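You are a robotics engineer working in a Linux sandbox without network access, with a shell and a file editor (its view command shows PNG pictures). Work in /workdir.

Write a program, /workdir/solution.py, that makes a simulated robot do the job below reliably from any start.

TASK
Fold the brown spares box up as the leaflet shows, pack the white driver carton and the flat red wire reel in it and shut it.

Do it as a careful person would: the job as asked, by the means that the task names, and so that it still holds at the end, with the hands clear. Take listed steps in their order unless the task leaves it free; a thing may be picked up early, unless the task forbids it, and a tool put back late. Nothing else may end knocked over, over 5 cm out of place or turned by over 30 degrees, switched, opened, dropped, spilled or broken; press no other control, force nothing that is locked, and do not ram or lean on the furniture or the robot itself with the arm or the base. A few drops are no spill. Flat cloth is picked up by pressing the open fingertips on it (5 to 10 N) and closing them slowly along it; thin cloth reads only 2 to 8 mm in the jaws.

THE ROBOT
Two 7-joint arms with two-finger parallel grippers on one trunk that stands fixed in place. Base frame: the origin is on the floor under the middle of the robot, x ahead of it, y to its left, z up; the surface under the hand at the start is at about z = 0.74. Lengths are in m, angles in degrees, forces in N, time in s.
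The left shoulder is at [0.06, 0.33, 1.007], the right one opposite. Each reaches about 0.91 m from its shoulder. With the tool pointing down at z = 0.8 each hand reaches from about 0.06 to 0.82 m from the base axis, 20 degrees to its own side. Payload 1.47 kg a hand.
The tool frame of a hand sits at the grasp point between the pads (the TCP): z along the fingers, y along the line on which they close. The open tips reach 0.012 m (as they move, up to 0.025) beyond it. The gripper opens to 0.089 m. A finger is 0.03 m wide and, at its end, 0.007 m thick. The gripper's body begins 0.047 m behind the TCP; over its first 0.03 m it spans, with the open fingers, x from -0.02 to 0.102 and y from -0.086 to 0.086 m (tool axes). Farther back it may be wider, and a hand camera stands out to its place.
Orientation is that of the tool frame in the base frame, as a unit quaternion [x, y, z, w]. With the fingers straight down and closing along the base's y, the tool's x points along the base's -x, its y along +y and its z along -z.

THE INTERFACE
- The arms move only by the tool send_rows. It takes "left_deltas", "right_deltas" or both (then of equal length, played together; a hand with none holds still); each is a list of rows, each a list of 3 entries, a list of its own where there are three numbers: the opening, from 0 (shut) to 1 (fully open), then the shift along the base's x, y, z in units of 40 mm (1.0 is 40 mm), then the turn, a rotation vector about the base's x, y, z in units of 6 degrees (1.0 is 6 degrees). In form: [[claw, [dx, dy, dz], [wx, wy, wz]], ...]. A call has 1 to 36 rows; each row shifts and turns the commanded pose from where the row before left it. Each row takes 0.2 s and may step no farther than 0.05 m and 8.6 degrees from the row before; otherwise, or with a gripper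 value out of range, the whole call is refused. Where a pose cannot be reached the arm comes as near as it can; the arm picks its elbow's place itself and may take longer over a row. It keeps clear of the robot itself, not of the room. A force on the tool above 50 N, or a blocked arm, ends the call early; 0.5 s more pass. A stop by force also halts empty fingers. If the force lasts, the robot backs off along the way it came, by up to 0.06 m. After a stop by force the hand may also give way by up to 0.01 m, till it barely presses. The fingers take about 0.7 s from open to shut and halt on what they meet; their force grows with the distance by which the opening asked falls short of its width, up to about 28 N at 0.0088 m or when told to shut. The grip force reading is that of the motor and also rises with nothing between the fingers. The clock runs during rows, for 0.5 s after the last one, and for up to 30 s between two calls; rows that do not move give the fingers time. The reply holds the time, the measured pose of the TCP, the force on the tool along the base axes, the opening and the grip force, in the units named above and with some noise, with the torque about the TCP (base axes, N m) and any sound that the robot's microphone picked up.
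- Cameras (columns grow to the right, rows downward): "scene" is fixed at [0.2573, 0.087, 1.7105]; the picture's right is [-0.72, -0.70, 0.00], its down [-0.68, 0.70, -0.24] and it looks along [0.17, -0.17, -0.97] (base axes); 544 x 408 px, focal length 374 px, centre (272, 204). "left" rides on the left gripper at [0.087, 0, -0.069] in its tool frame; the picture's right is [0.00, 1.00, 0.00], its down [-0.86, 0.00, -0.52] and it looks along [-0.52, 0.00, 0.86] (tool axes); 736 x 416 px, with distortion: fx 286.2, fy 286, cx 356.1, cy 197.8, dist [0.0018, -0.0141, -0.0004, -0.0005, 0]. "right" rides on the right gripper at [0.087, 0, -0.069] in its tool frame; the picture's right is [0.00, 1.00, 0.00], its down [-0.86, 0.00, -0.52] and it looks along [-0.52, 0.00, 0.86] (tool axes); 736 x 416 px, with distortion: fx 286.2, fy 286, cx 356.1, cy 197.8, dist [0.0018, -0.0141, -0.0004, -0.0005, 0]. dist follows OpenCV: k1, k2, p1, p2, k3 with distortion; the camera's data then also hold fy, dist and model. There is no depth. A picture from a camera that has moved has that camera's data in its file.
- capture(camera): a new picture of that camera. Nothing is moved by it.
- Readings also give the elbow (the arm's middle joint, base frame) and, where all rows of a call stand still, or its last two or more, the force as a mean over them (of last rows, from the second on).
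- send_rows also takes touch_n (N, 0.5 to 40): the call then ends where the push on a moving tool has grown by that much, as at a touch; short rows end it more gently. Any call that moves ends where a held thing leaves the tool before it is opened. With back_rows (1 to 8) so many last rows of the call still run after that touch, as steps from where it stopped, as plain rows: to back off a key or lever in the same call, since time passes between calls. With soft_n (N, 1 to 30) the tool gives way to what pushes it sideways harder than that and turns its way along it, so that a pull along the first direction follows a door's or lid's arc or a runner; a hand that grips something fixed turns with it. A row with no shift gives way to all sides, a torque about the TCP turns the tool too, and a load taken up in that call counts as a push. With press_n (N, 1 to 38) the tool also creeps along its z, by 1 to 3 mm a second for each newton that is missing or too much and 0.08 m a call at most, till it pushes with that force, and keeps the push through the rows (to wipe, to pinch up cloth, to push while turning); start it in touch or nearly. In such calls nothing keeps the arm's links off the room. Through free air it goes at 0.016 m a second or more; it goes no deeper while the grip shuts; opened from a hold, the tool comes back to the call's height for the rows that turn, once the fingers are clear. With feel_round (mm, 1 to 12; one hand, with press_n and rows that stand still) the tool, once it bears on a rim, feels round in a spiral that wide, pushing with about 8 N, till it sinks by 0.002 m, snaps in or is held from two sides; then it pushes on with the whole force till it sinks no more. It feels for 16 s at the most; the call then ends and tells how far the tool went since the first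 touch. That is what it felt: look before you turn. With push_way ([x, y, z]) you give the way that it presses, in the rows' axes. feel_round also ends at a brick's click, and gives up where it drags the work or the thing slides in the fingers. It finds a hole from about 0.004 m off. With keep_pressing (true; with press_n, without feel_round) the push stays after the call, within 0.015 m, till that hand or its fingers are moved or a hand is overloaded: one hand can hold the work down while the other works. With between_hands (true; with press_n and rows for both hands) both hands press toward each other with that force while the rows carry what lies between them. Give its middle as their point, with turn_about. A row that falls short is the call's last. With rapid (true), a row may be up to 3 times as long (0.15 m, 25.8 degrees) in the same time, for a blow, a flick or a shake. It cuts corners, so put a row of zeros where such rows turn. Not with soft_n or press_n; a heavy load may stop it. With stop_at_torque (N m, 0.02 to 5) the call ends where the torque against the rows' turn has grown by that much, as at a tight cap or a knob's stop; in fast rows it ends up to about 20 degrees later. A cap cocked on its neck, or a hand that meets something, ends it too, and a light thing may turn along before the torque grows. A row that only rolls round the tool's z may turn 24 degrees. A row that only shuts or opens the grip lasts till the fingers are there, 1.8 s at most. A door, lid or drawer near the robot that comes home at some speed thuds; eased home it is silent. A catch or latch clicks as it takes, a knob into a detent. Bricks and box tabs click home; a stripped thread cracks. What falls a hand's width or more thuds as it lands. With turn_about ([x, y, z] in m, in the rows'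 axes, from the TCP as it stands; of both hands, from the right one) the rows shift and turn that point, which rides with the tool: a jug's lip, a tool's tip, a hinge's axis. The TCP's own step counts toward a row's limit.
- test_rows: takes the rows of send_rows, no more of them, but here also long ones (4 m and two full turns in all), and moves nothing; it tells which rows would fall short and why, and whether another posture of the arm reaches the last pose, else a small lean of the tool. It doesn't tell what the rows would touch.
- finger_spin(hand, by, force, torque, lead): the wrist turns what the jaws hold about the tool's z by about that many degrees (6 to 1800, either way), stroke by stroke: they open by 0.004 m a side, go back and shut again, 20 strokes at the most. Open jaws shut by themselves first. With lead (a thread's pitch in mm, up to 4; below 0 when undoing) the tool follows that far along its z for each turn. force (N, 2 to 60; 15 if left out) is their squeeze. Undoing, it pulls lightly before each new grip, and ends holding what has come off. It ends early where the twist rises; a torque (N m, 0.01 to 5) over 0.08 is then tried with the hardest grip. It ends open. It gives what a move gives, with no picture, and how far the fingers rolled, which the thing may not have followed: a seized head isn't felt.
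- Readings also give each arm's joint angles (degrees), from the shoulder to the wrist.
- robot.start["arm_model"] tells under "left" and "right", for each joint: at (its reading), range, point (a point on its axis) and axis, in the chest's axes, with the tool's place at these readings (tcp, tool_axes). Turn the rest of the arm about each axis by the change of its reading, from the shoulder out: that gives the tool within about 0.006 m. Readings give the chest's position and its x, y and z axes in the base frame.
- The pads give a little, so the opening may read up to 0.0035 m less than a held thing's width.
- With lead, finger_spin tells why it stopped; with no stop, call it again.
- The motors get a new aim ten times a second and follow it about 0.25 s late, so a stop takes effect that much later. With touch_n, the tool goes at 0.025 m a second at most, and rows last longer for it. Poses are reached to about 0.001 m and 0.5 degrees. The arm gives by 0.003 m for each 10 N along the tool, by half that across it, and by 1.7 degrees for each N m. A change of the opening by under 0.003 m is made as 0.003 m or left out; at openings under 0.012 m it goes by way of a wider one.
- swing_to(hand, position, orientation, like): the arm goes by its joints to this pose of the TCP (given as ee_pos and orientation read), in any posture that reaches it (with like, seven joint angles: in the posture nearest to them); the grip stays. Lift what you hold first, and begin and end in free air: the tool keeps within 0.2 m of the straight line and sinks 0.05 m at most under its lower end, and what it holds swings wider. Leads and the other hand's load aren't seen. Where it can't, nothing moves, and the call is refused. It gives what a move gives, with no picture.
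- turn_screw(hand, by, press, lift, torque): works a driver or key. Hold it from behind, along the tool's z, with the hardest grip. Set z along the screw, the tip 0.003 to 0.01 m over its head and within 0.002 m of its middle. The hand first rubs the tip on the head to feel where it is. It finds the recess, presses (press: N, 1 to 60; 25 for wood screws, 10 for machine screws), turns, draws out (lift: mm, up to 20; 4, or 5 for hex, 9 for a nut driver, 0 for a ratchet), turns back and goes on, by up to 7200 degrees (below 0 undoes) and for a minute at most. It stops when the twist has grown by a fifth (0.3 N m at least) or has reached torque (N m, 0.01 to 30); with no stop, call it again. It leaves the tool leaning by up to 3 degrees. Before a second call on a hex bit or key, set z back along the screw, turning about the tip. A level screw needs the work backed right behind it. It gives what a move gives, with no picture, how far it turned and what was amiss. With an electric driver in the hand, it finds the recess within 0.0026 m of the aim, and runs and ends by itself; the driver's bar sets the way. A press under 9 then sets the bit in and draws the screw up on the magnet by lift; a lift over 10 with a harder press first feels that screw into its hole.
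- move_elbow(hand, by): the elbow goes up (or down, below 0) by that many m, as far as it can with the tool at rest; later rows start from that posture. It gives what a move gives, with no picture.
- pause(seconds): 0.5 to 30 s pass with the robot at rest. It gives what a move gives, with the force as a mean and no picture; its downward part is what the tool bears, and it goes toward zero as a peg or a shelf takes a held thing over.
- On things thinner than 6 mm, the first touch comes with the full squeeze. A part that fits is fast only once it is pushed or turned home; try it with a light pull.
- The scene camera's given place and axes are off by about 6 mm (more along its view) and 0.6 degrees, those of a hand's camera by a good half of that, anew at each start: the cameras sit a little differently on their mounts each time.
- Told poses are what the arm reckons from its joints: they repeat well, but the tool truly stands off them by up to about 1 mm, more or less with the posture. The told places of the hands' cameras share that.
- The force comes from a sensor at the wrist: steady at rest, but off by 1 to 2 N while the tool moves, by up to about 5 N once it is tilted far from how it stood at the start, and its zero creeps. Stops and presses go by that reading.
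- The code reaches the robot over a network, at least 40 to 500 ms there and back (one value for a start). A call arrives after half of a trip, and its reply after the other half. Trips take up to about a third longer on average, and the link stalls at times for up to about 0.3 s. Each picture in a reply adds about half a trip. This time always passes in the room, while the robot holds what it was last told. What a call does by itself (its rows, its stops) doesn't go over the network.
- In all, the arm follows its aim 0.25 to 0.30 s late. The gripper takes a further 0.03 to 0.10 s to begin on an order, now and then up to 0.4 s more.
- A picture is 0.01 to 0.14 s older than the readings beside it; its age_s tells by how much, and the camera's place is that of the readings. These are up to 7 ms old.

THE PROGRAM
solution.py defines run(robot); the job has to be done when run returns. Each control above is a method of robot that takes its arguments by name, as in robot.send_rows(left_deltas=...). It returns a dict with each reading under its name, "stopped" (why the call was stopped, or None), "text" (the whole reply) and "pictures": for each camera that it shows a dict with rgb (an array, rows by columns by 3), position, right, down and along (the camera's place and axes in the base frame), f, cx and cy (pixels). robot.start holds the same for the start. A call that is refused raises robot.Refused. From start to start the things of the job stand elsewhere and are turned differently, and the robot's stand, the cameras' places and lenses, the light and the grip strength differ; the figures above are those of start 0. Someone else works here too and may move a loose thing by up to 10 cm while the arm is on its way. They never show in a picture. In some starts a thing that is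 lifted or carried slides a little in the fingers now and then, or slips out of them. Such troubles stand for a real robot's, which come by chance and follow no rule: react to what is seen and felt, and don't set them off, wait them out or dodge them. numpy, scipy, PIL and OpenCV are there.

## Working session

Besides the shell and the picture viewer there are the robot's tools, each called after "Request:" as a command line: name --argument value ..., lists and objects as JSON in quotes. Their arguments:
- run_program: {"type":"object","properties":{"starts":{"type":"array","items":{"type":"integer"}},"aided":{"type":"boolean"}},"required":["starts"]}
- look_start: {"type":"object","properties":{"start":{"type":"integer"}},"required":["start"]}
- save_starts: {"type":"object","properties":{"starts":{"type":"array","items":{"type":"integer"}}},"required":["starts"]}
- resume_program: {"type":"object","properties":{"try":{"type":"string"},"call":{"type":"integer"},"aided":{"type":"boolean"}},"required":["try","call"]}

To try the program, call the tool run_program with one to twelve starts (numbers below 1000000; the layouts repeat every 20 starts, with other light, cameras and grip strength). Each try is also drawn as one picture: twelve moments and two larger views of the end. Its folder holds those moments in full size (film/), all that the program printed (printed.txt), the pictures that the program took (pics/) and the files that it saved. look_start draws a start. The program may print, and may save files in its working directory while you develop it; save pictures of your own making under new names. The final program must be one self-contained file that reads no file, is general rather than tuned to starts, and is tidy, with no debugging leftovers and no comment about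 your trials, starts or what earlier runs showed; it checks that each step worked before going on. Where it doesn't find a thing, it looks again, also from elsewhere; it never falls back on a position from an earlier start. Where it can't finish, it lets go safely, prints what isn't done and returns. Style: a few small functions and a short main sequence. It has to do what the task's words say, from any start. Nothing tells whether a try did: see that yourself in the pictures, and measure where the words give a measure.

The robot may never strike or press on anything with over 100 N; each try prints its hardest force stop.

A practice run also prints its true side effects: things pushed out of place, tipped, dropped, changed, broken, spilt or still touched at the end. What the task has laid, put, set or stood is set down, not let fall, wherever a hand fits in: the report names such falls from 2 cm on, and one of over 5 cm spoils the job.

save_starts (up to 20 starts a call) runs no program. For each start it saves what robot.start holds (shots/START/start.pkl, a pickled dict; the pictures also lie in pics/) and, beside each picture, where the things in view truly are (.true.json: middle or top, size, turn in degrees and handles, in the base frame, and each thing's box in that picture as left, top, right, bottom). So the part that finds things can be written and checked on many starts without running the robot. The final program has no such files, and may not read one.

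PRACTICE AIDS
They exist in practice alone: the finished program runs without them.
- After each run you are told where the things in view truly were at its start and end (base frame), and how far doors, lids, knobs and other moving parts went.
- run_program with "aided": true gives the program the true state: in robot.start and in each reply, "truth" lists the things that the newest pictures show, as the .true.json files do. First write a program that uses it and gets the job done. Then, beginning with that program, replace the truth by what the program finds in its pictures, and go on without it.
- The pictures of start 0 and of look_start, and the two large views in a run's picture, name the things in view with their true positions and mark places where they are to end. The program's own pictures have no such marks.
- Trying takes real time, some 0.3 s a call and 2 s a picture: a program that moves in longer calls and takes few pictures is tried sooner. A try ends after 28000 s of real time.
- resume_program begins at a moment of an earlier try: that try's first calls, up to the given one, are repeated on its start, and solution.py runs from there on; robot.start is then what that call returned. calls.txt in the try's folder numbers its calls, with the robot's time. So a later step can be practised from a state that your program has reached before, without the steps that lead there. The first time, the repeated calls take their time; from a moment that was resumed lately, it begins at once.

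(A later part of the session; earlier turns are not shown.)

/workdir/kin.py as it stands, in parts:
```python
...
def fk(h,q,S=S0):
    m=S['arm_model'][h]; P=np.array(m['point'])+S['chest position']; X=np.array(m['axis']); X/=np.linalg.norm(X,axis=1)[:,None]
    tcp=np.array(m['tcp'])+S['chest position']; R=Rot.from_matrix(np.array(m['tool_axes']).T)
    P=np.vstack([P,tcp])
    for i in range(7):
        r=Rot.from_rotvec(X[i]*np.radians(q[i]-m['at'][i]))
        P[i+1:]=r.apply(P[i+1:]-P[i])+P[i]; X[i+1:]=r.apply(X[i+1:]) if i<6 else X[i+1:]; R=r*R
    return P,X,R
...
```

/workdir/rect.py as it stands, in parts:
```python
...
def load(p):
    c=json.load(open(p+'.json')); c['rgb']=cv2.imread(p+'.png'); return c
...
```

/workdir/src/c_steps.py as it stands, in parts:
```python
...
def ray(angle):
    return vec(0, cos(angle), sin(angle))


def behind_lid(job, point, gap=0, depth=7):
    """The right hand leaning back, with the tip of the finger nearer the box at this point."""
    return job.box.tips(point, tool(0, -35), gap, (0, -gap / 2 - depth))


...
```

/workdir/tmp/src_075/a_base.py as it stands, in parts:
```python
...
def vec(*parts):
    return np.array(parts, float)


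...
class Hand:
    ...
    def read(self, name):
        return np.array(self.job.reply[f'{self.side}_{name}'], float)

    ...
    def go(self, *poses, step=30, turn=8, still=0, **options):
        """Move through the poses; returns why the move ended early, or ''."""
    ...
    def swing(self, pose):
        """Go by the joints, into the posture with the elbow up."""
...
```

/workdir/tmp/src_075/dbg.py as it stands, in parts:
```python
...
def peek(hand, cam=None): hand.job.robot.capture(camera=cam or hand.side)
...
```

View /workdir/tmp/t5294.png

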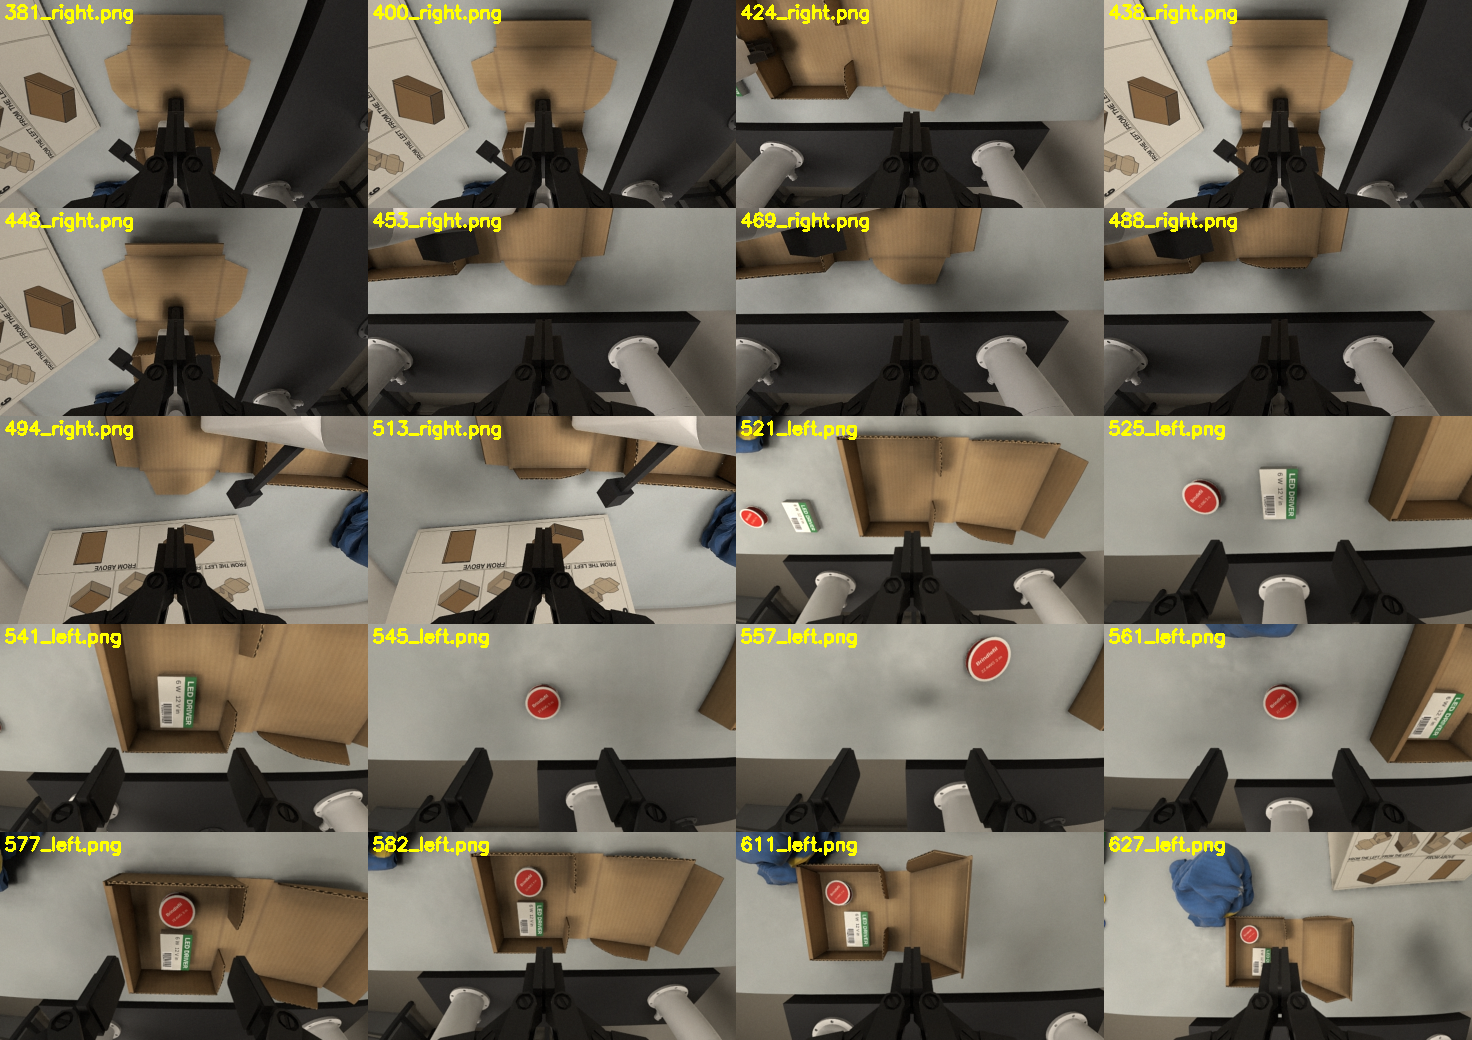

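Request:
run_program --starts '[5294,5378]' --aided true

```text
start 5294: the program ran to its end; ended at 1243 s after 661 calls; force stops 0; side effects: none; picture: runs/081_start5294/film.png
truly, at the start (base frame, m): brown spares box middle [0.413, -0.205, 0.741], turned 162.0 degrees; white driver carton middle [0.363, 0.183, 0.748], turned -96.0 degrees; brown spares box inside top [0.412, -0.207, 0.743], turned 162.0 degrees; flat red wire reel middle [0.469, 0.17, 0.748], turned -57.0 degrees; brown spares box inner wall middle [0.463, -0.047, 0.741], turned to -0.0 degrees (shut 90.0, open 0.0); brown spares box back wall middle [0.381, -0.304, 0.741], turned to -0.0 degrees (shut 90.0, open 0.0); brown spares box wall top middle [0.454, -0.076, 0.741], turned to -0.0 degrees (shut 90.0, open 0.0); brown spares box right side middle [0.299, -0.169, 0.741], turned to -0.0 degrees (shut 90.0, open 0.0); brown spares box right back ear middle [0.268, -0.267, 0.741], turned to 0.0 degrees (shut 90.0, open 0.0); brown spares box front wall middle [0.444, -0.106, 0.741], turned to -0.0 degrees (shut 90.0, open 0.0); brown spares box left side middle [0.526, -0.241, 0.741], turned to -0.0 degrees (shut 90.0, open 0.0); brown spares box right front ear middle [0.33, -0.071, 0.741], turned to -0.0 degrees (shut 90.0, open 0.0); brown spares box left back ear middle [0.495, -0.339, 0.741], turned to 0.0 degrees (shut 90.0, open 0.0); brown spares box lid middle [0.351, -0.399, 0.741], turned to 0.0 degrees (shut 90.0, open 0.0); blue workshop t-shirt middle [0.578, 0.358, 0.784], its own corners (two of the hem, then the upper outer ends) [[0.672, 0.366, 0.744], [0.568, 0.339, 0.742], [0.658, 0.487, 0.752], [0.647, 0.298, 0.741]], the middle of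 its top edge [0.467, 0.39, 0.744], 12% lying open; brown spares box right lid wing middle [0.247, -0.369, 0.741], turned to 0.0 degrees (shut 90.0, open 0.0)
truly, at the end (base frame, m): brown spares box middle [0.401, 0.35, 0.741], turned 179.0 degrees; white driver carton middle [0.368, 0.348, 0.751], turned 177.0 degrees; brown spares box inside top [0.401, 0.348, 0.743], turned 179.0 degrees; flat red wire reel middle [0.446, 0.382, 0.751], turned -51.0 degrees; brown spares box lid flap middle [0.394, 0.067, 0.783], turned to 56.5 degrees (shut 90.0, open 0.0); brown spares box right lid wing middle [0.308, 0.149, 0.774], turned to 85.0 degrees (shut 90.0, open 0.0); brown spares box lid middle [0.396, 0.148, 0.753], turned to 5.9 degrees (shut 90.0, open 0.0); brown spares box left lid wing middle [0.485, 0.145, 0.774], turned to 85.6 degrees (shut 90.0, open 0.0); brown spares box right back ear middle [0.334, 0.267, 0.769], turned to 67.4 degrees (shut 90.0, open 0.0); brown spares box left back ear middle [0.462, 0.272, 0.769], turned to 82.5 degrees (shut 90.0, open 0.0); brown spares box back wall middle [0.399, 0.246, 0.742], turned to 1.9 degrees (shut 90.0, open 0.0); brown spares box right side middle [0.309, 0.352, 0.769], turned to 89.1 degrees (shut 90.0, open 0.0); brown spares box left side middle [0.493, 0.348, 0.769], turned to 89.1 degrees (shut 90.0, open 0.0); brown spares box wall top middle [0.403, 0.424, 0.797], turned to 87.4 degrees (shut 90.0, open 0.0); brown spares box inner wall middle [0.403, 0.42, 0.77], turned to 91.9 degrees (shut 90.0, open 0.0); brown spares box front wall middle [0.403, 0.427, 0.769], turned to 89.5 degrees (shut 90.0, open 0.0)
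truly, parts that move: brown spares box inner wall turns from 90 (shut) to 0 (open) degrees: -0 at the start, -7.4 to 110.5 on the way, 91.9 at the end; brown spares box back wall turns from 90 (shut) to 0 (open) degrees: -0 at the start, -0.3 to 27.9 on the way, 1.9 at the end; brown spares box wall top turns from 90 (shut) to 0 (open) degrees: -0 at the start, -0 to 111.9 on the way, 87.4 at the end; brown spares box right side turns from 90 (shut) to 0 (open) degrees: -0 at the start, -0 to 137.6 on the way, 89.1 at the end; brown spares box right back ear turns from 90 (shut) to 0 (open) degrees: 0 at the start, -6 to 163.8 on the way, 67.4 at the end; brown spares box front wall turns from 90 (shut) to 0 (open) degrees: -0 at the start, -0 to 90.9 on the way, 89.5 at the end; brown spares box left side turns from 90 (shut) to 0 (open) degrees: -0 at the start, -0 to 142.5 on the way, 89.1 at the end; brown spares box right front ear turns from 90 (shut) to 0 (open) degrees: -0 at the start, -6 to 159.1 on the way, 89.6 at the end

start 5378: the program ran to its end; ended at 945 s after 486 calls; force stops 1, the hardest at 50 N; side effects: none; picture: runs/081_start5378/film.png
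truly, at the start (base frame, m): brown spares box middle [0.41, -0.123, 0.741], turned -169.0 degrees; white driver carton middle [0.347, 0.224, 0.748], turned 172.0 degrees; brown spares box inside top [0.41, -0.124, 0.743], turned -169.0 degrees; flat red wire reel middle [0.437, 0.189, 0.748], turned -99.0 degrees; brown spares box left side middle [0.527, -0.1, 0.741], turned to -0.0 degrees (shut 90.0, open 0.0); brown spares box front wall middle [0.39, -0.02, 0.741], turned to -0.0 degrees (shut 90.0, open 0.0); brown spares box left front ear middle [0.507, 0.001, 0.741], turned to -0.0 degrees (shut 90.0, open 0.0); brown spares box back wall middle [0.43, -0.225, 0.741], turned to -0.0 degrees (shut 90.0, open 0.0); brown spares box wall top middle [0.384, 0.01, 0.741], turned to -0.0 degrees (shut 90.0, open 0.0); brown spares box left back ear middle [0.546, -0.201, 0.741], turned to 0.0 degrees (shut 90.0, open 0.0); box leaflet middle [0.681, 0.011, 0.873], turned -85.0 degrees; brown spares box inner wall middle [0.378, 0.04, 0.741], turned to -0.0 degrees (shut 90.0, open 0.0); brown spares box right side middle [0.293, -0.146, 0.741], turned to -0.0 degrees (shut 90.0, open 0.0); brown spares box right front ear middle [0.273, -0.045, 0.741], turned to -0.0 degrees (shut 90.0, open 0.0); brown spares box right back ear middle [0.313, -0.246, 0.741], turned to 0.0 degrees (shut 90.0, open 0.0); brown spares box lid middle [0.449, -0.322, 0.741], turned to 0.0 degrees (shut 90.0, open 0.0)
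truly, at the end (base frame, m): brown spares box middle [0.385, 0.109, 0.741], turned 180.0 degrees; white driver carton middle [0.318, 0.306, 0.748], turned -179.0 degrees; brown spares box inside top [0.385, 0.108, 0.743], turned 180.0 degrees; flat red wire reel middle [0.32, 0.421, 0.748], turned -80.0 degrees; brown spares box wall top middle [0.385, 0.183, 0.797], turned to 88.4 degrees (shut 90.0, open 0.0); brown spares box inner wall middle [0.385, 0.179, 0.77], turned to 90.8 degrees (shut 90.0, open 0.0); brown spares box front wall middle [0.385, 0.186, 0.769], turned to 89.5 degrees (shut 90.0, open 0.0); brown spares box left front ear middle [0.447, 0.183, 0.769], turned to 89.6 degrees (shut 90.0, open 0.0); brown spares box right front ear middle [0.322, 0.183, 0.769], turned to 89.6 degrees (shut 90.0, open 0.0); brown spares box left side middle [0.477, 0.109, 0.769], turned to 89.1 degrees (shut 90.0, open 0.0); brown spares box right side middle [0.293, 0.109, 0.769], turned to 89.1 degrees (shut 90.0, open 0.0); brown spares box left back ear middle [0.447, 0.033, 0.769], turned to 84.3 degrees (shut 90.0, open 0.0); brown spares box right back ear middle [0.322, 0.033, 0.769], turned to 84.6 degrees (shut 90.0, open 0.0); brown spares box lid flap middle [0.384, -0.186, 0.753], turned to 29.1 degrees (shut 90.0, open 0.0); brown spares box back wall middle [0.385, 0.005, 0.741], turned to 0.0 degrees (shut 90.0, open 0.0); brown spares box lid middle [0.384, -0.094, 0.741], turned to -0.0 degrees (shut 90.0, open 0.0)
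truly, parts that move: brown spares box left side turns from 90 (shut) to 0 (open) degrees: -0 at the start, -0 to 142.6 on the way, 89.1 at the end; brown spares box front wall turns from 90 (shut) to 0 (open) degrees: -0 at the start, -0 to 90.7 on the way, 89.5 at the end; brown spares box left front ear turns from 90 (shut) to 0 (open) degrees: -0 at the start, -17.8 to 163.4 on the way, 89.6 at the end; brown spares box back wall turns from 90 (shut) to 0 (open) degrees: -0 at the start, -0.1 to 0.3 on the way, 0 at the end; brown spares box wall top turns from 90 (shut) to 0 (open) degrees: -0 at the start, -0 to 109.2 on the way, 88.4 at the end; brown spares box left back ear turns from 90 (shut) to 0 (open) degrees: 0 at the start, -17.8 to 160.4 on the way, 84.3 at the end; brown spares box inner wall turns from 90 (shut) to 0 (open) degrees: -0 at the start, -8 to 109.6 on the way, 90.8 at the end; brown spares box right side turns from 90 (shut) to 0 (open) degrees: -0 at the start, -0 to 140.8 on the way, 89.1 at the end
```

```bash
cd /workdir; awk '/^#STEP 10/{p=1} /^#STEP 11/{p=0} p' runs/081_start5294/printed.txt | cut -c1-190; echo; awk '/^#STEP 10/{p=1} p' runs/081_start5378/printed.txt | cut -c1-200 | head -48; echo; grep -h "limit" runs/081_start5378/printed.txt | cut -c1-200
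```

```text
#STEP 10 fold_back_wall 346 {"goal": [393.0, 24.0, 0.0], "box": [390.2745291914962, 110.65476852229864, -0.12497977114442475], "angles": {"near side": 90.0, "far side": 90.0, "far back ear":
   347 rise<hold_front_wall l [ 2.7 -157.3 10.2] F[0.3 0.3 0.2] g0.0
   348 rise<hold_front_wall l [ 5.9 -162.9 110.1] F[0.6 0.2 0.4] g0.0
   349 straddle<hold_front_wall l [ 0.3 72.7 75.8] F[ 0.7 -0.6 0.8] g43.6
   350 feel<lower l [ 0.4 72.4 31.2] F[ 0.4 -0.3 0.6] g43.6
   351 hold_front_wall<fold_back_wall l [ 0.5 72.6 16.7] F[ 0.7 -0.4 0.5] g16.1
   352 grip<hold_front_wall l [ 0.4 72.6 16.9] F[ 0.6 -0.3 0.5] g9.7
   353 raise_lid<fold_back_wall r [ 0.3 -339.4 145.6] F[-0.4 -0.8 -0.3] g0.0 q[ 37 -24 -40 151 25 50 -17] E-409
   354 tuck_elbow<raise_lid r [ 0.2 -339.6 145.9] F[-0.4 -0.6 -0.2] g0.0 q[ 27 -21 -31 151 30 52 -21] E-385
   355 raise_lid<fold_back_wall r [ 0.4 -341.6 9.2] F[-0.2 -0.7 0.1] g0.0
   356 raise_lid<fold_back_wall r [ -1.1 -153.7 211.4] F[-0.3 -1.6 -0.3] g0.0
   357 raise_lid<fold_back_wall r [ -0.8 -58.4 222. ] F[-0.5 -0.7 0. ] g0.0
   358 fold_back_wall<attempt r [ -0.4 -131.7 217.6] F[-0.7 -0.9 -0.4] g0.0
   359 tuck_elbow<fold_back_wall r [ -0.3 -131.7 217.9] F[-0.5 -0.5 -0.2] g0.0 q[ 41 -16 -9 140 39 43 5] E-361
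   360 fold_back_wall<attempt r [ 0.2 -199.7 189.9] F[-0.6 -0.7 -0.2] g0.0
   361 tuck_elbow<fold_back_wall r [ 0.5 -199.3 190.2] F[-0.9 -0.6 -0.3] g0.0 q[ 39 -21 -17 147 37 45 -2] E-379
   362 fold_back_wall<attempt r [ -0.6 -254.7 143.7] F[-0.6 -0.6 0.1] g0.0
   363 tuck_elbow<fold_back_wall r [ -0.4 -254.5 144.1] F[-0.6 -0.7 -0.4] g0.0 q[ 37 -19 -24 152 39 44 -15] E-380
   364 fold_back_wall<attempt r [ -0. -292.8 80. ] F[-0.6 -0.3 -0.2] g0.0
   365 fold_back_wall<attempt r [ 0.3 -340.3 146.8] F[-0.7 -0.7 -0.4] g0.0
   366 tuck_elbow<fold_back_wall r [ 0.4 -339.9 146.5] F[-0.7 -1.2 -0.3] g0.0 q[ 11 -19 -15 150 36 56 -26] E-353
   367 fold_back_wall<attempt r [ -29.8 -199.8 199.8] F[-0.9 -0.5 0.9] g0.0
   368 rise<look r [ -29.8 -199.9 199.9] F[-0.7 -0.9 0.4] g0.0
   369 shot<look r [ -29.8 -199.8 200. ] F[-0.4 -1. 0.9] g0.0
   370 shot<look TRUE bw=4 fw=90 iw=91.9 fbe=83 fs=89 l=13 fl=24 ns=89 wt=88.6 box(393,110,0.0)
 * fit_box (389.4,109.7,0.6) 466 bw=31
 * fit_angle back wall 12.0
 * fit_box (389.6,109.3,0.4) 564 bw=11

#STEP 10 fold_back_wall 395 {"goal": [385.0, 0.0, 0.0], "box": [385.97020303570474, 110.40158864124894, -0.14258933096633594], "angles": {"near side": 90.0, "far side": 90.0, "far back ear": 77.987370
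   396 rise<hold_front_wall l [ -1.2 -156.2 10.4] F[ 0.2 -0.5 0.4] g0.0
   397 rise<hold_front_wall l [ 1.9 -161. 110.6] F[ 0.3 -0.2 0.1] g0.0
   398 straddle<hold_front_wall l [-0.4 72.3 76. ] F[ 0. -0.1 0.5] g44.0
   399 feel<lower l [-0.2 72.1 30.8] F[ 0.2 -0.1 0.3] g44.0
   400 hold_front_wall<fold_back_wall l [ 0.2 73.2 16.5] F[-0. 0.1 0.6] g16.0
   401 grip<hold_front_wall l [-0.4 72.6 16.8] F[ 0.3 -0.1 0. ] g9.5
   402 raise_lid<fold_back_wall r [ -0. -339.2 145.6] F[ 0.1 0.3 -0.9] g0.0 q[ 35 -26 -38 153 23 48 -12] E-411 STOP the arm was blocked (forearm on something ou
Trouble: the right arm ran into something.
   403 grip<let_go r [ -0. -339.3 145.6] F[ 0.1 0.1 -0.9] g0.0 q[ 35 -26 -38 153 23 48 -12] E-411
   404 rise<let_go r [ 0.2 -339.2 160.4] F[ 0.1 -0.1 -0.9] g0.0 q[ 34 -28 -36 152 22 51 -9] E-414
   405 rise<let_go r [ -2.9 -338.3 189.6] F[ 0.2 -0.3 -1. ] g0.0 q[ 28 -30 -30 150 22 56 -7] E-405 STOP the arm was blocked (forearm on something ou
The right hand could not be lifted clear.
   406 grip<let_go l [-0.7 72.4 16.9] F[-0.1 0.1 0.2] g29.7
   407 rise<let_go l [-1. 72.5 32.3] F[0. 0. 0.3] g29.7
   408 rise<let_go l [ -0.3 72.8 200. ] F[ 0.2 -0.2 0.1] g29.7
   409 tuck_elbow<survey l [ -0.2 72.4 199.7] F[ 0.1 -0.1 0.4] g29.7 q[ 37 -22 -12 138 -5 62 28] E377
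   410 rise<survey l [ -0.8 72.8 214.3] F[-0.1 0.3 0.4] g29.7
   411 rise<survey l [ -0.1 72.1 300.1] F[ 0.5 -0.1 0.4] g29.7
   412 swing<survey l [ 54.3 69.5 309.6] F[ 0. -0.3 1.1] g29.7 q[ 29 -36 0 142 -19 49 38] E395
   413 grip<survey l [ 54.1 69.5 309.8] F[ 0.1 -0.3 1. ] g0.0
   414 tuck_elbow<survey r [ -2.8 -338.3 189.8] F[-0.2 -0.2 -1.5] g0.0 q[ 19 -28 -21 149 27 58 -11] E-380
   415 rise<survey r [ -2.7 -338.1 204.2] F[ 0.1 -0.4 -0.9] g0.0
   416 rise<survey r [ -2.8 -338.3 300.6] F[-0.1 -0.3 -0.7] g0.0
   417 swing<survey r [ 55.1 -290.6 309.9] F[ 0.2 -0.1 -0.6] g0.0 q[ 29 -36 0 142 -19 49 38] E-394
   418 grip<survey r [ 55.1 -290.6 309.8] F[ 0.2 -0.1 -0.7] g0.0 q[ 29 -36 0 142 -19 49 38] E-394
   419 shot<survey l [ 54.1 69.5 309.8] F[ 0.1 -0.1 1. ] g0.0
   420 shot<survey TRUE fw=90 iw=90.7 fs=89 fl=29 ns=89 wt=88.6 box(385,110,0.0) carton(318,306,1.0) e reel(320,421,100.0)
   421 shot<survey r [ 55.1 -290.6 309.8] F[ 0.3 -0.1 -0.6] g0.0 q[ 29 -36 0 142 -19 49 38] E-394
   422 shot<survey TRUE fw=90 iw=90.7 fs=89 fl=29 ns=89 wt=88.6 box(385,110,0.0) carton(318,306,1.0) e reel(320,421,100.0)
 * fit_box (386.3,109.2,0.1) 1194 
 * fit_box (386.7,109.2,0.0) 1288 
 * fit_box (387.4,109.2,-0.1) 1418 
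#STEP 10 fold_back_wall 422 {"goal": [385.0, 0.0, 0.0], "box": [387.4338314134537, 109.22873452601996, -0.09964311665458882], "angles": {"near side": 90.0, "far side": 90.0, "far back ear": 77.9873702
   423 rise<hold_front_wall l [ 52.7 70.6 309.8] F[0. 0. 0.9] g0.0
   424 straddle<hold_front_wall l [-0.7 73.2 75.4] F[ 0.5 -0.1 0.5] g43.7
   425 feel<lower l [ 0.1 73.3 30.2] F[0.2 0.2 0.2] g43.7
   426 hold_front_wall<fold_back_wall l [-0.1 73.3 17.7] F[-0. 0.3 0.2] g16.0
   427 grip<hold_front_wall l [-0.1 73.2 18. ] F[0.2 0.2 0.3] g9.5
   428 tuck_elbow<raise_lid r [ 53.5 -289.4 309.8] F[ 0.1 0. -0.3] g0.0 q[ 29 -36 0 142 -19 49 38] E-394
   429 raise_lid<fold_back_wall r [ 35.9 -306.8 250.5] F[ 0.4 0.1 -0.5] g0.0 q[ 32 -38 -13 149 -5 44 23] E-415 STOP the arm was blocked (forearm on something ou
Trouble: the right arm ran into something.
   430 grip<let_go r [ 35.8 -306.8 250.6] F[ 0.3 0.1 -0.6] g0.0 q[ 32 -38 -13 149 -5 44 23] E-415
   431 rise<let_go r [ 35.9 -306.8 250.6] F[ 0.4 0. -0.5] g0.0 q[ 32 -38 -13 149 -5 44 23] E-415
   432 grip<let_go l [-0.1 73.2 18.1] F[0.3 0. 0.3] g29.7
   433 rise<let_go l [-0.1 73. 32.7] F[0.3 0.2 0.4] g29.7
   434 rise<let_go l [ 0.3 73.2 200.4] F[ 0.6 -0.1 -0.1] g29.7
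   435 tuck_elbow<survey l [ 0.4 72.9 200.4] F[0.6 0. 0.2] g29.7 q[ 31 -21 -6 138 -2 62 26] E366

   131 push<pry r [-158.3 18.5 0.2] F[ 0.3 -0.9 0.2] g0.0 STOP the force on the tool passed its limit at 50
```

```bash
cd /workdir && for d in runs/068* runs/070* runs/075*; do echo -n "$(basename $d) "; awk '/^#STEP 10/{p=1} /^#STEP 11/{p=0} p' $d/printed.txt | grep -m1 TRUE | sed 's/.*TRUE//' | cut -c1-110; done
```

```text
068_start10 068_start12 068_start13 068_start5 068_start9 070_start214  fw=90 iw=91.0 fs=89 l=4 fl=29 ns=89 wt=89.5 box(403,105,0.0)
070_start315  fw=90 iw=91.2 fs=89 l=4 fl=28 ns=89 wt=89.3 box(395,99,1.0)
070_start417  fw=90 iw=91.0 fs=89 l=4 fl=28 ns=89 wt=89.5 box(435,81,-1.0)
070_start518 070_start607  fw=90 iw=91.0 fs=89 fl=30 ns=89 wt=89.5 box(375,97,0.0)
070_start711  fw=90 iw=90.7 fs=89 l=4 fl=28 ns=89 wt=89.9 box(399,99,1.0)
075_start1019  fw=90 iw=94.0 fbe=84 fs=89 l=4 fl=27 ns=89 wt=86.5 box(466,110,-1.0)
075_start1116  fw=90 iw=91.7 fs=89 l=3 fl=28 ns=89 wt=88.8 box(365,111,0.0)
075_start1211  fw=90 iw=91.3 fs=89 l=7 fl=27 ns=89 wt=89.2 box(402,111,0.0)
075_start818  fw=90 iw=91.2 fs=89 l=4 fl=28 ns=89 wt=89.3 box(388,111,0.0)
075_start906  fw=90 iw=91.0 fbe=84 fs=89 l=10 fl=26 ns=89 wt=89.5 box(390,112,1.0)
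```

```bash
cd /workdir && ls tmp/*.py | tr '\n' ' '; grep -l arm_model tmp/*.py *.py; python3 - <<'E'
import pickle,numpy as np
np.set_printoptions(precision=3,suppress=True,linewidth=200)
S=pickle.load(open('/workdir/shots/3018/start.pkl','rb'))
m=S['arm_model']['right']
print(m if not isinstance(m,dict) else {k:(v if k!='joints' else None) for k,v in m.items()})
for j in m.get('joints',[]): print(j)
for i in [*range(3000,3020),4018]:
    S=pickle.load(open(f'/workdir/shots/{i}/start.pkl','rb')); print(i,np.array(S['right_elbow']),np.array(S['right_ee_pos']),np.array(S['right_joint angles']))
E
grep -E "E-(39[5-9]|4)" runs/081_start5378/printed.txt | awk '$1<400' | cut -c1-150
```

```text
tmp/V.py tmp/col.py tmp/fin.py tmp/g.py tmp/h.py tmp/it.py tmp/lay.py tmp/t.py tmp/t1.py tmp/t10.py tmp/t11.py tmp/t12.py tmp/t13.py tmp/t2.py tmp/t3.py tmp/t4.py tmp/t5.py tmp/t6.py tmp/t7.py tmp/t8.py tmp/t9.py tmp/wall.py kin.py
{'at': [42.46, -8.27, -13.59, 116.6, -2.07, 71.47, -150.38], 'range': [[-175.0, 175.0], [-116.0, 118.0], [-175.0, 175.0], [-3.0, 181.0], [-175.0, 175.0], [-95.0, 178.0], [-175.0, 175.0]], 'point': [[0.06, -0.33, 0.0], [0.06, -0.33, 0.0], [0.0289, -0.3584, 0.29], [0.0745, -0.3335, 0.2973], [0.3794, -0.163, 0.2618], [0.3794, -0.163, 0.2618], [0.4455, -0.1254, 0.1648]], 'axis': [[0.0, 0.0, 1.0], [-0.6751, 0.7377, 0.0], [-0.1061, -0.0971, 0.9896], [-0.4846, 0.8741, 0.0338], [0.8239, 0.4691, -0.318], [-0.495, 0.8689, -0.0005], [0.0, -0.0006, -1.0]], 'slides': [False, False, False, False, False, False, False], 'tcp': [0.4455, -0.1255, 0.015], 'tool_axes': [[-1.0, -0.0008, 0.0], [-0.0008, 1.0, -0.0006], [0.0, -0.0006, -1.0]]}
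3000 [ 0.059 -0.484  1.261] [ 0.4   -0.233  1.068] [  76.2  -38.   -43.3  122.7  -25.1   87.2 -139.2]
3001 [ 0.083 -0.449  1.279] [ 0.422 -0.191  1.056] [  81.9  -29.7  -48.   119.4  -21.8   82.1 -138.8]
3002 [ 0.068 -0.48   1.264] [ 0.407 -0.22   1.032] [  78.3  -36.5  -46.9  126.9  -26.1   80.7 -137.7]
3003 [ 0.189 -0.458  1.243] [ 0.575 -0.277  0.998] [ -61.6   35.8   86.4   99.8  -36.3   80.  -148.7]
3004 [ 0.088 -0.425  1.288] [ 0.431 -0.17   1.037] [  82.5  -24.5  -49.5  119.9  -18.9   77.2 -140. ]
3005 [ 0.041 -0.457  1.275] [ 0.402 -0.23   1.037] [  66.3  -32.8  -39.2  127.8  -20.4   79.5 -144.2]
3006 [ 0.076 -0.462  1.274] [ 0.415 -0.204  1.058] [  80.1  -32.5  -46.5  120.8  -23.1   83.4 -138.8]
3007 [ 0.083 -0.442  1.282] [ 0.425 -0.185  1.028] [  81.3  -28.   -49.3  123.2  -21.4   76.8 -139.2]
3008 [ 0.065 -0.481  1.263] [ 0.403 -0.229  1.083] [  77.9  -37.2  -43.5  119.6  -24.7   89.1 -138.8]
3009 [ 0.047 -0.505  1.247] [ 0.385 -0.257  1.075] [  74.2  -43.2  -41.4  124.2  -26.9   90.9 -139. ]
3010 [ 0.094 -0.362  1.301] [ 0.481 -0.196  0.99 ] [  73.5  -10.3  -52.7  119.7   -8.9   66.9 -155.2]
3011 [ 0.078 -0.454  1.277] [ 0.417 -0.2    1.079] [  80.6  -30.9  -45.8  116.8  -21.7   86.1 -139.3]
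3012 [ 0.079 -0.323  1.304] [ 0.45  -0.111  1.044] [  34.8   -6.3   -5.2  111.2   -0.6   75.1 -150.2]
3013 [ 0.019 -0.442  1.28 ] [ 0.42  -0.296  1.035] [  54.   -30.8  -38.7  127.3  -19.1   78.3 -156.6]
3014 [ 0.08  -0.457  1.275] [ 0.419 -0.197  1.044] [  81.3  -31.4  -48.1  122.2  -23.2   80.7 -138.4]
3015 [ 0.094 -0.386  1.297] [ 0.442 -0.139  1.034] [  83.4  -16.7  -50.3  116.4  -13.2   74.8 -142.2]
3016 [ 0.093 -0.394  1.296] [ 0.44  -0.144  1.03 ] [  83.4  -18.2  -50.4  117.9  -14.5   74.4 -141.7]
3017 [ 0.088 -0.434  1.284] [ 0.47  -0.256  0.977] [  79.4  -24.2  -61.5  125.6  -22.8   68.1 -151.1]
3018 [ 0.074 -0.333  1.304] [ 0.445 -0.126  1.022] [  42.5   -8.3  -13.6  116.6   -2.1   71.5 -150.4]
3019 [ 0.071 -0.475  1.267] [ 0.468 -0.321  0.988] [  75.6  -32.7  -62.6  125.2  -30.1   73.6 -153.6]
4018 [ 0.092 -0.405  1.293] [ 0.436 -0.153  1.029] [  83.2  -20.4  -50.3  119.   -16.1   74.9 -141. ]
   50 swing<survey r [ 440.1 -180.3 310.1] F[-0.1 0. -0.6] g0.0 q[ 28 -36 0 142 -18 48 37] E-395
   105 swing<survey r [ 439.5 -180. 311. ] F[-0.2 0.2 -0.7] g0.0 q[ 29 -36 0 142 -18 49 37] E-395
   106 grip<survey r [ 440.2 -179.6 310.3] F[ 0.1 -0.2 -0.6] g0.0 q[ 29 -36 0 142 -18 48 37] E-395
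   109 shot<survey r [ 440.2 -179.6 310.3] F[ 0.2 -0.3 -0.7] g0.0 q[ 29 -36 0 142 -18 48 37] E-395
   111 rise<stand_by r [ 440.1 -179.6 310.3] F[ 0. -0.3 -0.8] g0.0 q[ 29 -36 0 142 -18 48 37] E-395
   125 fold_panel<fold_near_side r [-167.4 20. 120.5] F[ 0.1 -0.3 -0.5] g0.0 q[ 43 -36 2 163 2 53 33] E-421
   134 rise<let_go r [-159.4 18.8 199.4] F[-0.4 -0.8 -0.6] g0.0 q[ 41 -40 3 151 2 69 31] E-426
   142 tuck_elbow<survey r [-159.3 18.9 199.4] F[ 0.2 -0.1 -0.5] g0.0 q[ 41 -40 3 151 2 69 31] E-425
   143 rise<survey r [-158.8 19.6 214.5] F[-0.5 -0.1 -0.9] g0.0 q[ 42 -40 2 149 1 71 32] E-430
   144 rise<survey r [-160. 18.4 300.8] F[-0. -0.1 -0.7] g0.0 q[ 41 -40 2 135 1 85 32] E-428
   165 fold_panel<fold_near_side r [-167.3 19.4 120.1] F[ 0. 0. -0.9] g0.0 q[ 43 -36 1 163 1 52 31] E-419
   175 rise<fold_panel r [-168.6 19.7 109.1] F[-0.2 0.2 -0.8] g0.0 q[ 41 -35 3 164 2 50 31] E-411
   180 fold_panel<fold_near_side r [-167.7 21. 119.4] F[-0.4 -0.3 -0.7] g0.0 q[ 40 -35 2 162 2 52 29] E-410
```

```bash
cd /workdir && cat kin.py; echo ----; cat tmp/wall.py; echo ----; cat tmp/lay.py | head -30; sed -n '124,134p' runs/081_start5378/printed.txt | cut -c1-150 >/dev/null; grep -E "^   1(2[4-9]|3[0-3]) " runs/081_start5378/printed.txt | cut -c1-150
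```

```text
import numpy as np, pickle
from scipy.spatial.transform import Rotation as Rot
S0=pickle.load(open('/workdir/shots/0/start.pkl','rb'))
def fk(h,q,S=S0):
    m=S['arm_model'][h]; P=np.array(m['point'])+S['chest position']; X=np.array(m['axis']); X/=np.linalg.norm(X,axis=1)[:,None]
    tcp=np.array(m['tcp'])+S['chest position']; R=Rot.from_matrix(np.array(m['tool_axes']).T)
    P=np.vstack([P,tcp])
    for i in range(7):
        r=Rot.from_rotvec(X[i]*np.radians(q[i]-m['at'][i]))
        P[i+1:]=r.apply(P[i+1:]-P[i])+P[i]; X[i+1:]=r.apply(X[i+1:]) if i<6 else X[i+1:]; R=r*R
    return P,X,R
def jac(h,q,at=None):
    P,X,R=fk(h,q); at=P[7] if at is None else at
    return np.vstack([np.cross(X,at-P[:7]).T,X.T])
if __name__=='__main__':
    np.set_printoptions(precision=3,suppress=True,linewidth=200)
    for h in ('left','right'):
        P,X,R=fk(h,np.zeros(7)); print(h); print(np.c_[P[:7],X],P[7]); print(R.as_matrix())
----
import pickle, numpy as np, cv2
ims=[]
for s in range(20):
    S=pickle.load(open(f'shots/{s}/start.pkl','rb')); p=S['pictures']['scene']
    X,Y=np.meshgrid(np.arange(900,0,-5)/1000,np.arange(700,-1000,-5)/1000,indexing='ij')
    P=np.stack([X,Y,0*X+0.74],-1)-p['position']
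    z=P@np.array(p['along']); u=p['f']*(P@np.array(p['right']))/z+p['cx']; v=p['f']*(P@np.array(p['down']))/z+p['cy']
    im=cv2.remap(np.uint8(p['rgb'])[...,::-1],np.float32(u),np.float32(v),cv2.INTER_LINEAR)
    for y in (-500,-600,-700): cv2.line(im,((700-y)//5,0),((700-y)//5,25),(0,0,255),1)
    cv2.putText(im,str(s),(5,20),0,0.7,(0,255,255),2); ims.append(im)
cv2.imwrite('tmp/m.png',np.vstack([np.hstack(ims[i:i+4]) for i in range(0,20,4)]))
----
import json,glob,numpy as np
for s in range(20):
    T={}
    for f in glob.glob(f'shots/{s}/pics/*.true.json'):
        t=json.load(open(f))
        for x in (t if isinstance(t,list) else t.get('things',t)): T[x['name']]=x
    b=T['brown spares box']; c=np.array(b['centre'][:2])*1000; a=np.radians((b['yaw']-180+180)%360-180)
    F=np.array([[np.cos(a),np.sin(a)],[-np.sin(a),np.cos(a)]])
    o=f"{s:2d} box {c.round()} yaw {np.degrees(a):4.0f} "
    for n,k in (('box leaflet','leaf'),('white driver carton','cart'),('flat red wire reel','reel')):
        if n in T:
            p=np.array(T[n]['centre'][:2])*1000
            o+=f"| {k} {p.round()} uv{(F@(p-c)).round()} y{T[n]['yaw']:.0f} " if k!='leaf' else f"| {k} {p.round()} y{T[n]['yaw']+90:.0f} "
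        else: o+=f'| {k} ? '
    print(o)
    print('      ',[(n,[round(v*1000) for v in x.get('centre',[0,0])[:2]]) for n,x in T.items() if 'spares' not in n and n not in('box leaflet','white driver carton','flat red wire reel')])
   124 shot<look TRUE box(411,-124,11.0)
   125 fold_panel<fold_near_side r [-167.4 20. 120.5] F[ 0.1 -0.3 -0.5] g0.0 q[ 43 -36 2 163 2 53 33] E-421
   126 pry<fold_panel r [-167.8 20.2 24.2] F[-0.1 0.1 -0.6] g0.0
   127 feel<lower r [-166.9 19.5 7.2] F[ 0.1 -0.2 -0.3] g0.0
   128 feel<pry r [-168.3 19.6 0.1] F[-0.2 0. -0.7] g0.0 STOP touch
   129 pry<fold_panel r [-161.1 20.3 0.8] F[-0.3 0.1 -0.3] g0.0 STOP touch
   130 pry<fold_panel r [-160.5 19.8 -0.1] F[-4.4 1.5 1.2] g0.0
   131 push<pry r [-158.3 18.5 0.2] F[ 0.3 -0.9 0.2] g0.0 STOP the force on the tool passed its limit at 50
   132 grip<let_go r [-159.1 19.4 0.1] F[ 0.1 -0.6 -0.6] g0.0
   133 rise<let_go r [-159.2 19.4 15. ] F[ 0. -0.3 -0.7] g0.0
```

```bash
cd /workdir && python3 kin.py | tail -11; python3 - <<'E'
from kin import *
np.set_printoptions(precision=0,suppress=True,linewidth=220)
for tag,q in (('BLOCK',[35,-26,-38,153,23,48,-12]),('touch?',[34,-28,-36,152,22,51,-9]),('BLOCK',[28,-30,-30,150,22,56,-7]),('BLOCK',[32,-38,-13,149,-5,44,23]),('ok',[19,-28,-21,149,27,58,-11]),('ok survey',[29,-36,0,142,-19,49,38]),('ok',[41,-40,3,151,2,69,31]),('ok',[42,-40,2,149,1,71,32]),('ok',[43,-36,2,163,2,53,33])):
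    P,X,R=fk('right',q)
    print(f'{tag:10s}',*(P[k]*1000 for k in (2,3,4,6,7)),' ax4',X[3]*100,'ax5',X[4]*100,'ax6',X[5]*100)
E
grep -hE "^   35[0-9] .* r " runs/075_start818/printed.txt | cut -c1-130 | head -3;  awk '/^#STEP 10/{p=1} /^#STEP 11/{p=0} p' runs/075_start818/printed.txt | grep ' r \[' | cut -c1-130
```

```text
right
[[ 0.06  -0.33   1.007  0.     0.     1.   ]
 [ 0.06  -0.33   1.007 -0.     1.     0.   ]
 [ 0.06  -0.33   1.3    0.    -0.     1.   ]
 [ 0.112 -0.33   1.3   -0.     1.     0.   ]
 [ 0.035 -0.33   1.643  0.    -0.     1.   ]
 [ 0.035 -0.33   1.643 -0.     1.    -0.   ]
 [-0.041 -0.33   1.74   0.     0.     1.   ]] [-0.041 -0.33   1.89 ]
[[-1.  0.  0.]
 [-0. -1.  0.]
 [ 0.  0.  1.]]
BLOCK      [ -45. -404. 1271.] [   4. -409. 1289.] [ 310. -363. 1124.] [ 387. -329. 1034.] [ 394. -249.  907.]  ax4 [ 0. 96. 27.] ax5 [ 74.  18. -64.] ax6 [26. 81. 53.]
touch?     [ -54. -407. 1266.] [  -6. -412. 1286.] [ 309. -362. 1138.] [ 386. -324. 1049.] [ 390. -242.  924.]  ax4 [-2. 96. 28.] ax5 [ 78.  19. -60.] ax6 [22. 82. 54.]
BLOCK      [ -69. -399. 1261.] [ -22. -404. 1284.] [ 305. -364. 1164.] [ 383. -325. 1076.] [ 387. -244.  950.]  ax4 [-2. 97. 25.] ax5 [ 83.  16. -53.] ax6 [19. 82. 53.]
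BLOCK      [ -93. -426. 1238.] [ -53. -414. 1270.] [ 267. -279. 1215.] [ 366. -232. 1159.] [ 420. -200. 1022.]  ax4 [-37.  92.  14.] ax5 [ 84.  39. -37.] ax6 [-40.  92.   6.]
ok         [ -70. -375. 1266.] [ -23. -379. 1289.] [ 307. -357. 1171.] [ 384. -322. 1082.] [ 390. -242.  955.]  ax4 [-0. 99. 17.] ax5 [ 84.   9. -53.] ax6 [24. 82. 53.]
ok survey  [ -91. -414. 1244.] [ -54. -393. 1275.] [ 253. -223. 1255.] [ 353. -176. 1201.] [ 428. -177. 1071.]  ax4 [-48.  87.   0.] ax5 [ 84.  47. -28.] ax6 [-54.  78. -31.]
ok         [ -82. -454. 1232.] [ -54. -425. 1265.] [ 200. -188. 1215.] [ 256. -137. 1118.] [ 256. -137.  968.]  ax4 [-69.  73.  -3.] ax5 [ 69.  63. -36.] ax6 [-68.  74.  -0.]
ok         [ -80. -456. 1232.] [ -51. -428. 1265.] [ 202. -188. 1227.] [ 258. -136. 1130.] [ 259. -137.  980.]  ax4 [-69.  72.  -2.] ax5 [ 69.  65. -33.] ax6 [-68.  73.  -1.]
ok         [ -66. -448. 1244.] [ -36. -417. 1275.] [ 194. -194. 1131.] [ 248. -142. 1034.] [ 248. -141.  884.]  ax4 [-70.  71.  -2.] ax5 [ 58.  55. -60.] ax6 [-69.  73.   1.]
   350 pry<fold_panel r [ 0.3 -336.8 0.5] F[ 0.2 -0.8 0. ] g0.0 STOP touch
   351 pry<fold_panel r [ 0.3 -336.7 0. ] F[-0.4 -5.5 2.6] g0.0
   352 push<pry r [ 0.2 -336.7 0.1] F[ 1.1 -11.7 1.7] g0.0
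   370 raise_lid<fold_back_wall r [ 0. -341.3 145.9] F[ 0.7 0.4 -0.3] g0.0 q[ 37 -25 -41 152 24 50 -17] E-411
   371 tuck_elbow<raise_lid r [ -0.2 -340.5 146.2] F[0.5 0.5 0. ] g0.0 q[ 28 -22 -32 151 30 52 -21] E-389
   372 raise_lid<fold_back_wall r [ -0.4 -340.3 9.4] F[ 0.5 0.7 -0.1] g0.0
   373 raise_lid<fold_back_wall r [ 0.1 -154.4 211.4] F[ 0.6 -0.7 1.2] g0.0
   374 raise_lid<fold_back_wall r [ -0.4 -59.1 221.8] F[ 0.2 -0.1 0.5] g0.0
   375 fold_back_wall<attempt r [ -0.1 -131. 218.2] F[ 0.6 -0. 0.6] g0.0
   376 tuck_elbow<fold_back_wall r [ -0.1 -131.1 218.3] F[0.4 0.1 0.5] g0.0 q[ 44 -17 -13 140 38 43 6] E-364
   377 fold_back_wall<attempt r [ 0.5 -199.6 190.7] F[ 0.8 0.2 -0.1] g0.0
   378 tuck_elbow<fold_back_wall r [ 0.5 -199.4 191.4] F[0.8 0.1 0.4] g0.0 q[ 40 -21 -18 147 37 44 -2] E-382
   379 fold_back_wall<attempt r [ -0.5 -255.6 142.6] F[ 0.7 0.3 -0.1] g0.0
   380 tuck_elbow<fold_back_wall r [ -0.2 -255.4 143.1] F[0.5 0.5 0.1] g0.0 q[ 37 -19 -25 152 38 43 -14] E-380
   381 fold_back_wall<attempt r [ 0.4 -292.6 80.5] F[0.6 0.6 0.3] g0.0
   382 fold_back_wall<attempt r [ -1.2 -340.7 146.5] F[ 0.3 0.8 -0.5] g0.0 q[ 29 -22 -33 151 29 52 -20] E-391
   383 tuck_elbow<fold_back_wall r [ -1.1 -340. 146.1] F[ 0.5 0.5 -0.1] g0.0 q[ 13 -19 -17 150 36 55 -25] E-357
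   384 fold_back_wall<attempt r [ -29.8 -199.6 199.9] F[-0.3 0.4 0.6] g0.0
   385 rise<look r [ -29.9 -199.6 199.7] F[-0. -0.2 0.5] g0.0
   386 shot<look r [ -29.9 -199.5 199.8] F[0.2 0.1 0.8] g0.0
```

```bash
cd /workdir && python3 - <<'E'
p='src/dbg.py'; s=open(p).read()
s=s.replace("""if 'swing' in st or name == 'move_elbow' or h.read('elbow')[1] < -0.39: out += f" q{np.int32(h.read('joint angles'))} E{h.read('elbow')[1]*1000:.0f}\"""",
"""q = h.read('joint angles'); X = h.read('elbow')[1] * 1000 - 110 * Rotation.from_euler('ZYZ', q[:3], degrees=True).apply([0, 1, 0])[1]
                if side == 'right': out += f" X{X:.0f}"
                if 'swing' in st or name == 'move_elbow' or side == 'right' and X < -465: out += f" q{np.int32(q)}\"""")
open(p,'w').write(s)
E
grep -n "X{X" src/dbg.py | cut -c1-80; ./ex 081_start5294 10 352 <<'E'
R.swing(behind_lid(job, (0, -335, 150)))
R.go(behind_lid(job, (0, -335, 13)))
for a in (3, 12, 21, 30, 40, 50, 60, 70):
    R.go(behind_lid(job, vec(0, -76.5, 1.5) + 226 * ray(180 - a)), step=12)
    peek(R, 'scene')
E
```

```text
35:                if side == 'right': out += f" X{X:.0f}"
081_start5294 call 352
```

Request:
resume_program --try "081_start5294" --call 352 --aided true

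```text
start 5294: the program ran to its end; ended at 686 s after 18 calls; force stops 0; side effects: spares box front is still touched; spares box inner is still touched; spares box flap is still touched; picture: runs/082_start5294/film.png
truly, at the start (base frame, m): brown spares box middle [0.413, -0.205, 0.741], turned 162.0 degrees; white driver carton middle [0.363, 0.183, 0.748], turned -96.0 degrees; brown spares box inside top [0.412, -0.207, 0.743], turned 162.0 degrees; flat red wire reel middle [0.469, 0.17, 0.748], turned -57.0 degrees; brown spares box inner wall middle [0.463, -0.047, 0.741], turned to -0.0 degrees (shut 90.0, open 0.0); brown spares box back wall middle [0.381, -0.304, 0.741], turned to -0.0 degrees (shut 90.0, open 0.0); brown spares box wall top middle [0.454, -0.076, 0.741], turned to -0.0 degrees (shut 90.0, open 0.0); brown spares box right side middle [0.299, -0.169, 0.741], turned to -0.0 degrees (shut 90.0, open 0.0); brown spares box right back ear middle [0.268, -0.267, 0.741], turned to 0.0 degrees (shut 90.0, open 0.0); brown spares box front wall middle [0.444, -0.106, 0.741], turned to -0.0 degrees (shut 90.0, open 0.0); brown spares box left side middle [0.526, -0.241, 0.741], turned to -0.0 degrees (shut 90.0, open 0.0); brown spares box right front ear middle [0.33, -0.071, 0.741], turned to -0.0 degrees (shut 90.0, open 0.0); brown spares box left back ear middle [0.495, -0.339, 0.741], turned to 0.0 degrees (shut 90.0, open 0.0); brown spares box lid middle [0.351, -0.399, 0.741], turned to 0.0 degrees (shut 90.0, open 0.0); blue workshop t-shirt middle [0.578, 0.358, 0.784], its own corners (two of the hem, then the upper outer ends) [[0.672, 0.366, 0.744], [0.568, 0.339, 0.742], [0.658, 0.487, 0.752],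 [0.647, 0.298, 0.741]], the middle of its top edge [0.467, 0.39, 0.744], 12% lying open; brown spares box right lid wing middle [0.247, -0.369, 0.741], turned to 0.0 degrees (shut 90.0, open 0.0)
truly, at the end (base frame, m): brown spares box middle [0.393, 0.11, 0.743], turned -180.0 degrees; white driver carton middle [0.324, 0.329, 0.748], turned 179.0 degrees; brown spares box inside top [0.393, 0.108, 0.744], turned -180.0 degrees; flat red wire reel middle [0.323, 0.445, 0.748], turned -52.0 degrees; brown spares box inner wall middle [0.393, 0.18, 0.77], turned to 91.8 degrees (shut 90.0, open 0.0); brown spares box front wall middle [0.393, 0.187, 0.769], turned to 90.3 degrees (shut 90.0, open 0.0); brown spares box wall top middle [0.393, 0.184, 0.797], turned to 88.8 degrees (shut 90.0, open 0.0); brown spares box lid flap middle [0.393, -0.049, 0.935], turned to 35.3 degrees (shut 90.0, open 0.0); brown spares box right front ear middle [0.33, 0.184, 0.77], turned to 89.8 degrees (shut 90.0, open 0.0); brown spares box left front ear middle [0.455, 0.184, 0.77], turned to 89.8 degrees (shut 90.0, open 0.0); brown spares box right side middle [0.301, 0.11, 0.771], turned to 89.2 degrees (shut 90.0, open 0.0); brown spares box left side middle [0.485, 0.111, 0.771], turned to 89.1 degrees (shut 90.0, open 0.0); brown spares box lid middle [0.393, -0.033, 0.845], turned to 35.0 degrees (shut 90.0, open 0.0); brown spares box right back ear middle [0.33, 0.035, 0.772], turned to 85.8 degrees (shut 90.0, open 0.0); brown spares box right lid wing middle [0.285, -0.034, 0.848], turned to 0.3 degrees (shut 90.0, open 0.0); brown spares box left back ear middle [0.456, 0.035, 0.772], turned to 84.7 degrees (shut 90.0, open 0.0)
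truly, parts that move: brown spares box inner wall turns from 90 (shut) to 0 (open) degrees: -0 at the start, -7.4 to 110.5 on the way, 91.8 at the end; brown spares box back wall turns from 90 (shut) to 0 (open) degrees: -0 at the start, -0.3 to 0.2 on the way, 0 at the end; brown spares box wall top turns from 90 (shut) to 0 (open) degrees: -0 at the start, -0 to 111.9 on the way, 88.8 at the end; brown spares box right side turns from 90 (shut) to 0 (open) degrees: -0 at the start, -0 to 137.6 on the way, 89.2 at the end; brown spares box right back ear turns from 90 (shut) to 0 (open) degrees: 0 at the start, -6 to 163.8 on the way, 85.8 at the end; brown spares box front wall turns from 90 (shut) to 0 (open) degrees: -0 at the start, -0 to 90.9 on the way, 90.3 at the end; brown spares box left side turns from 90 (shut) to 0 (open) degrees: -0 at the start, -0 to 142.5 on the way, 89.1 at the end; brown spares box right front ear turns from 90 (shut) to 0 (open) degrees: -0 at the start, -6 to 159.1 on the way, 89.8 at the end
```

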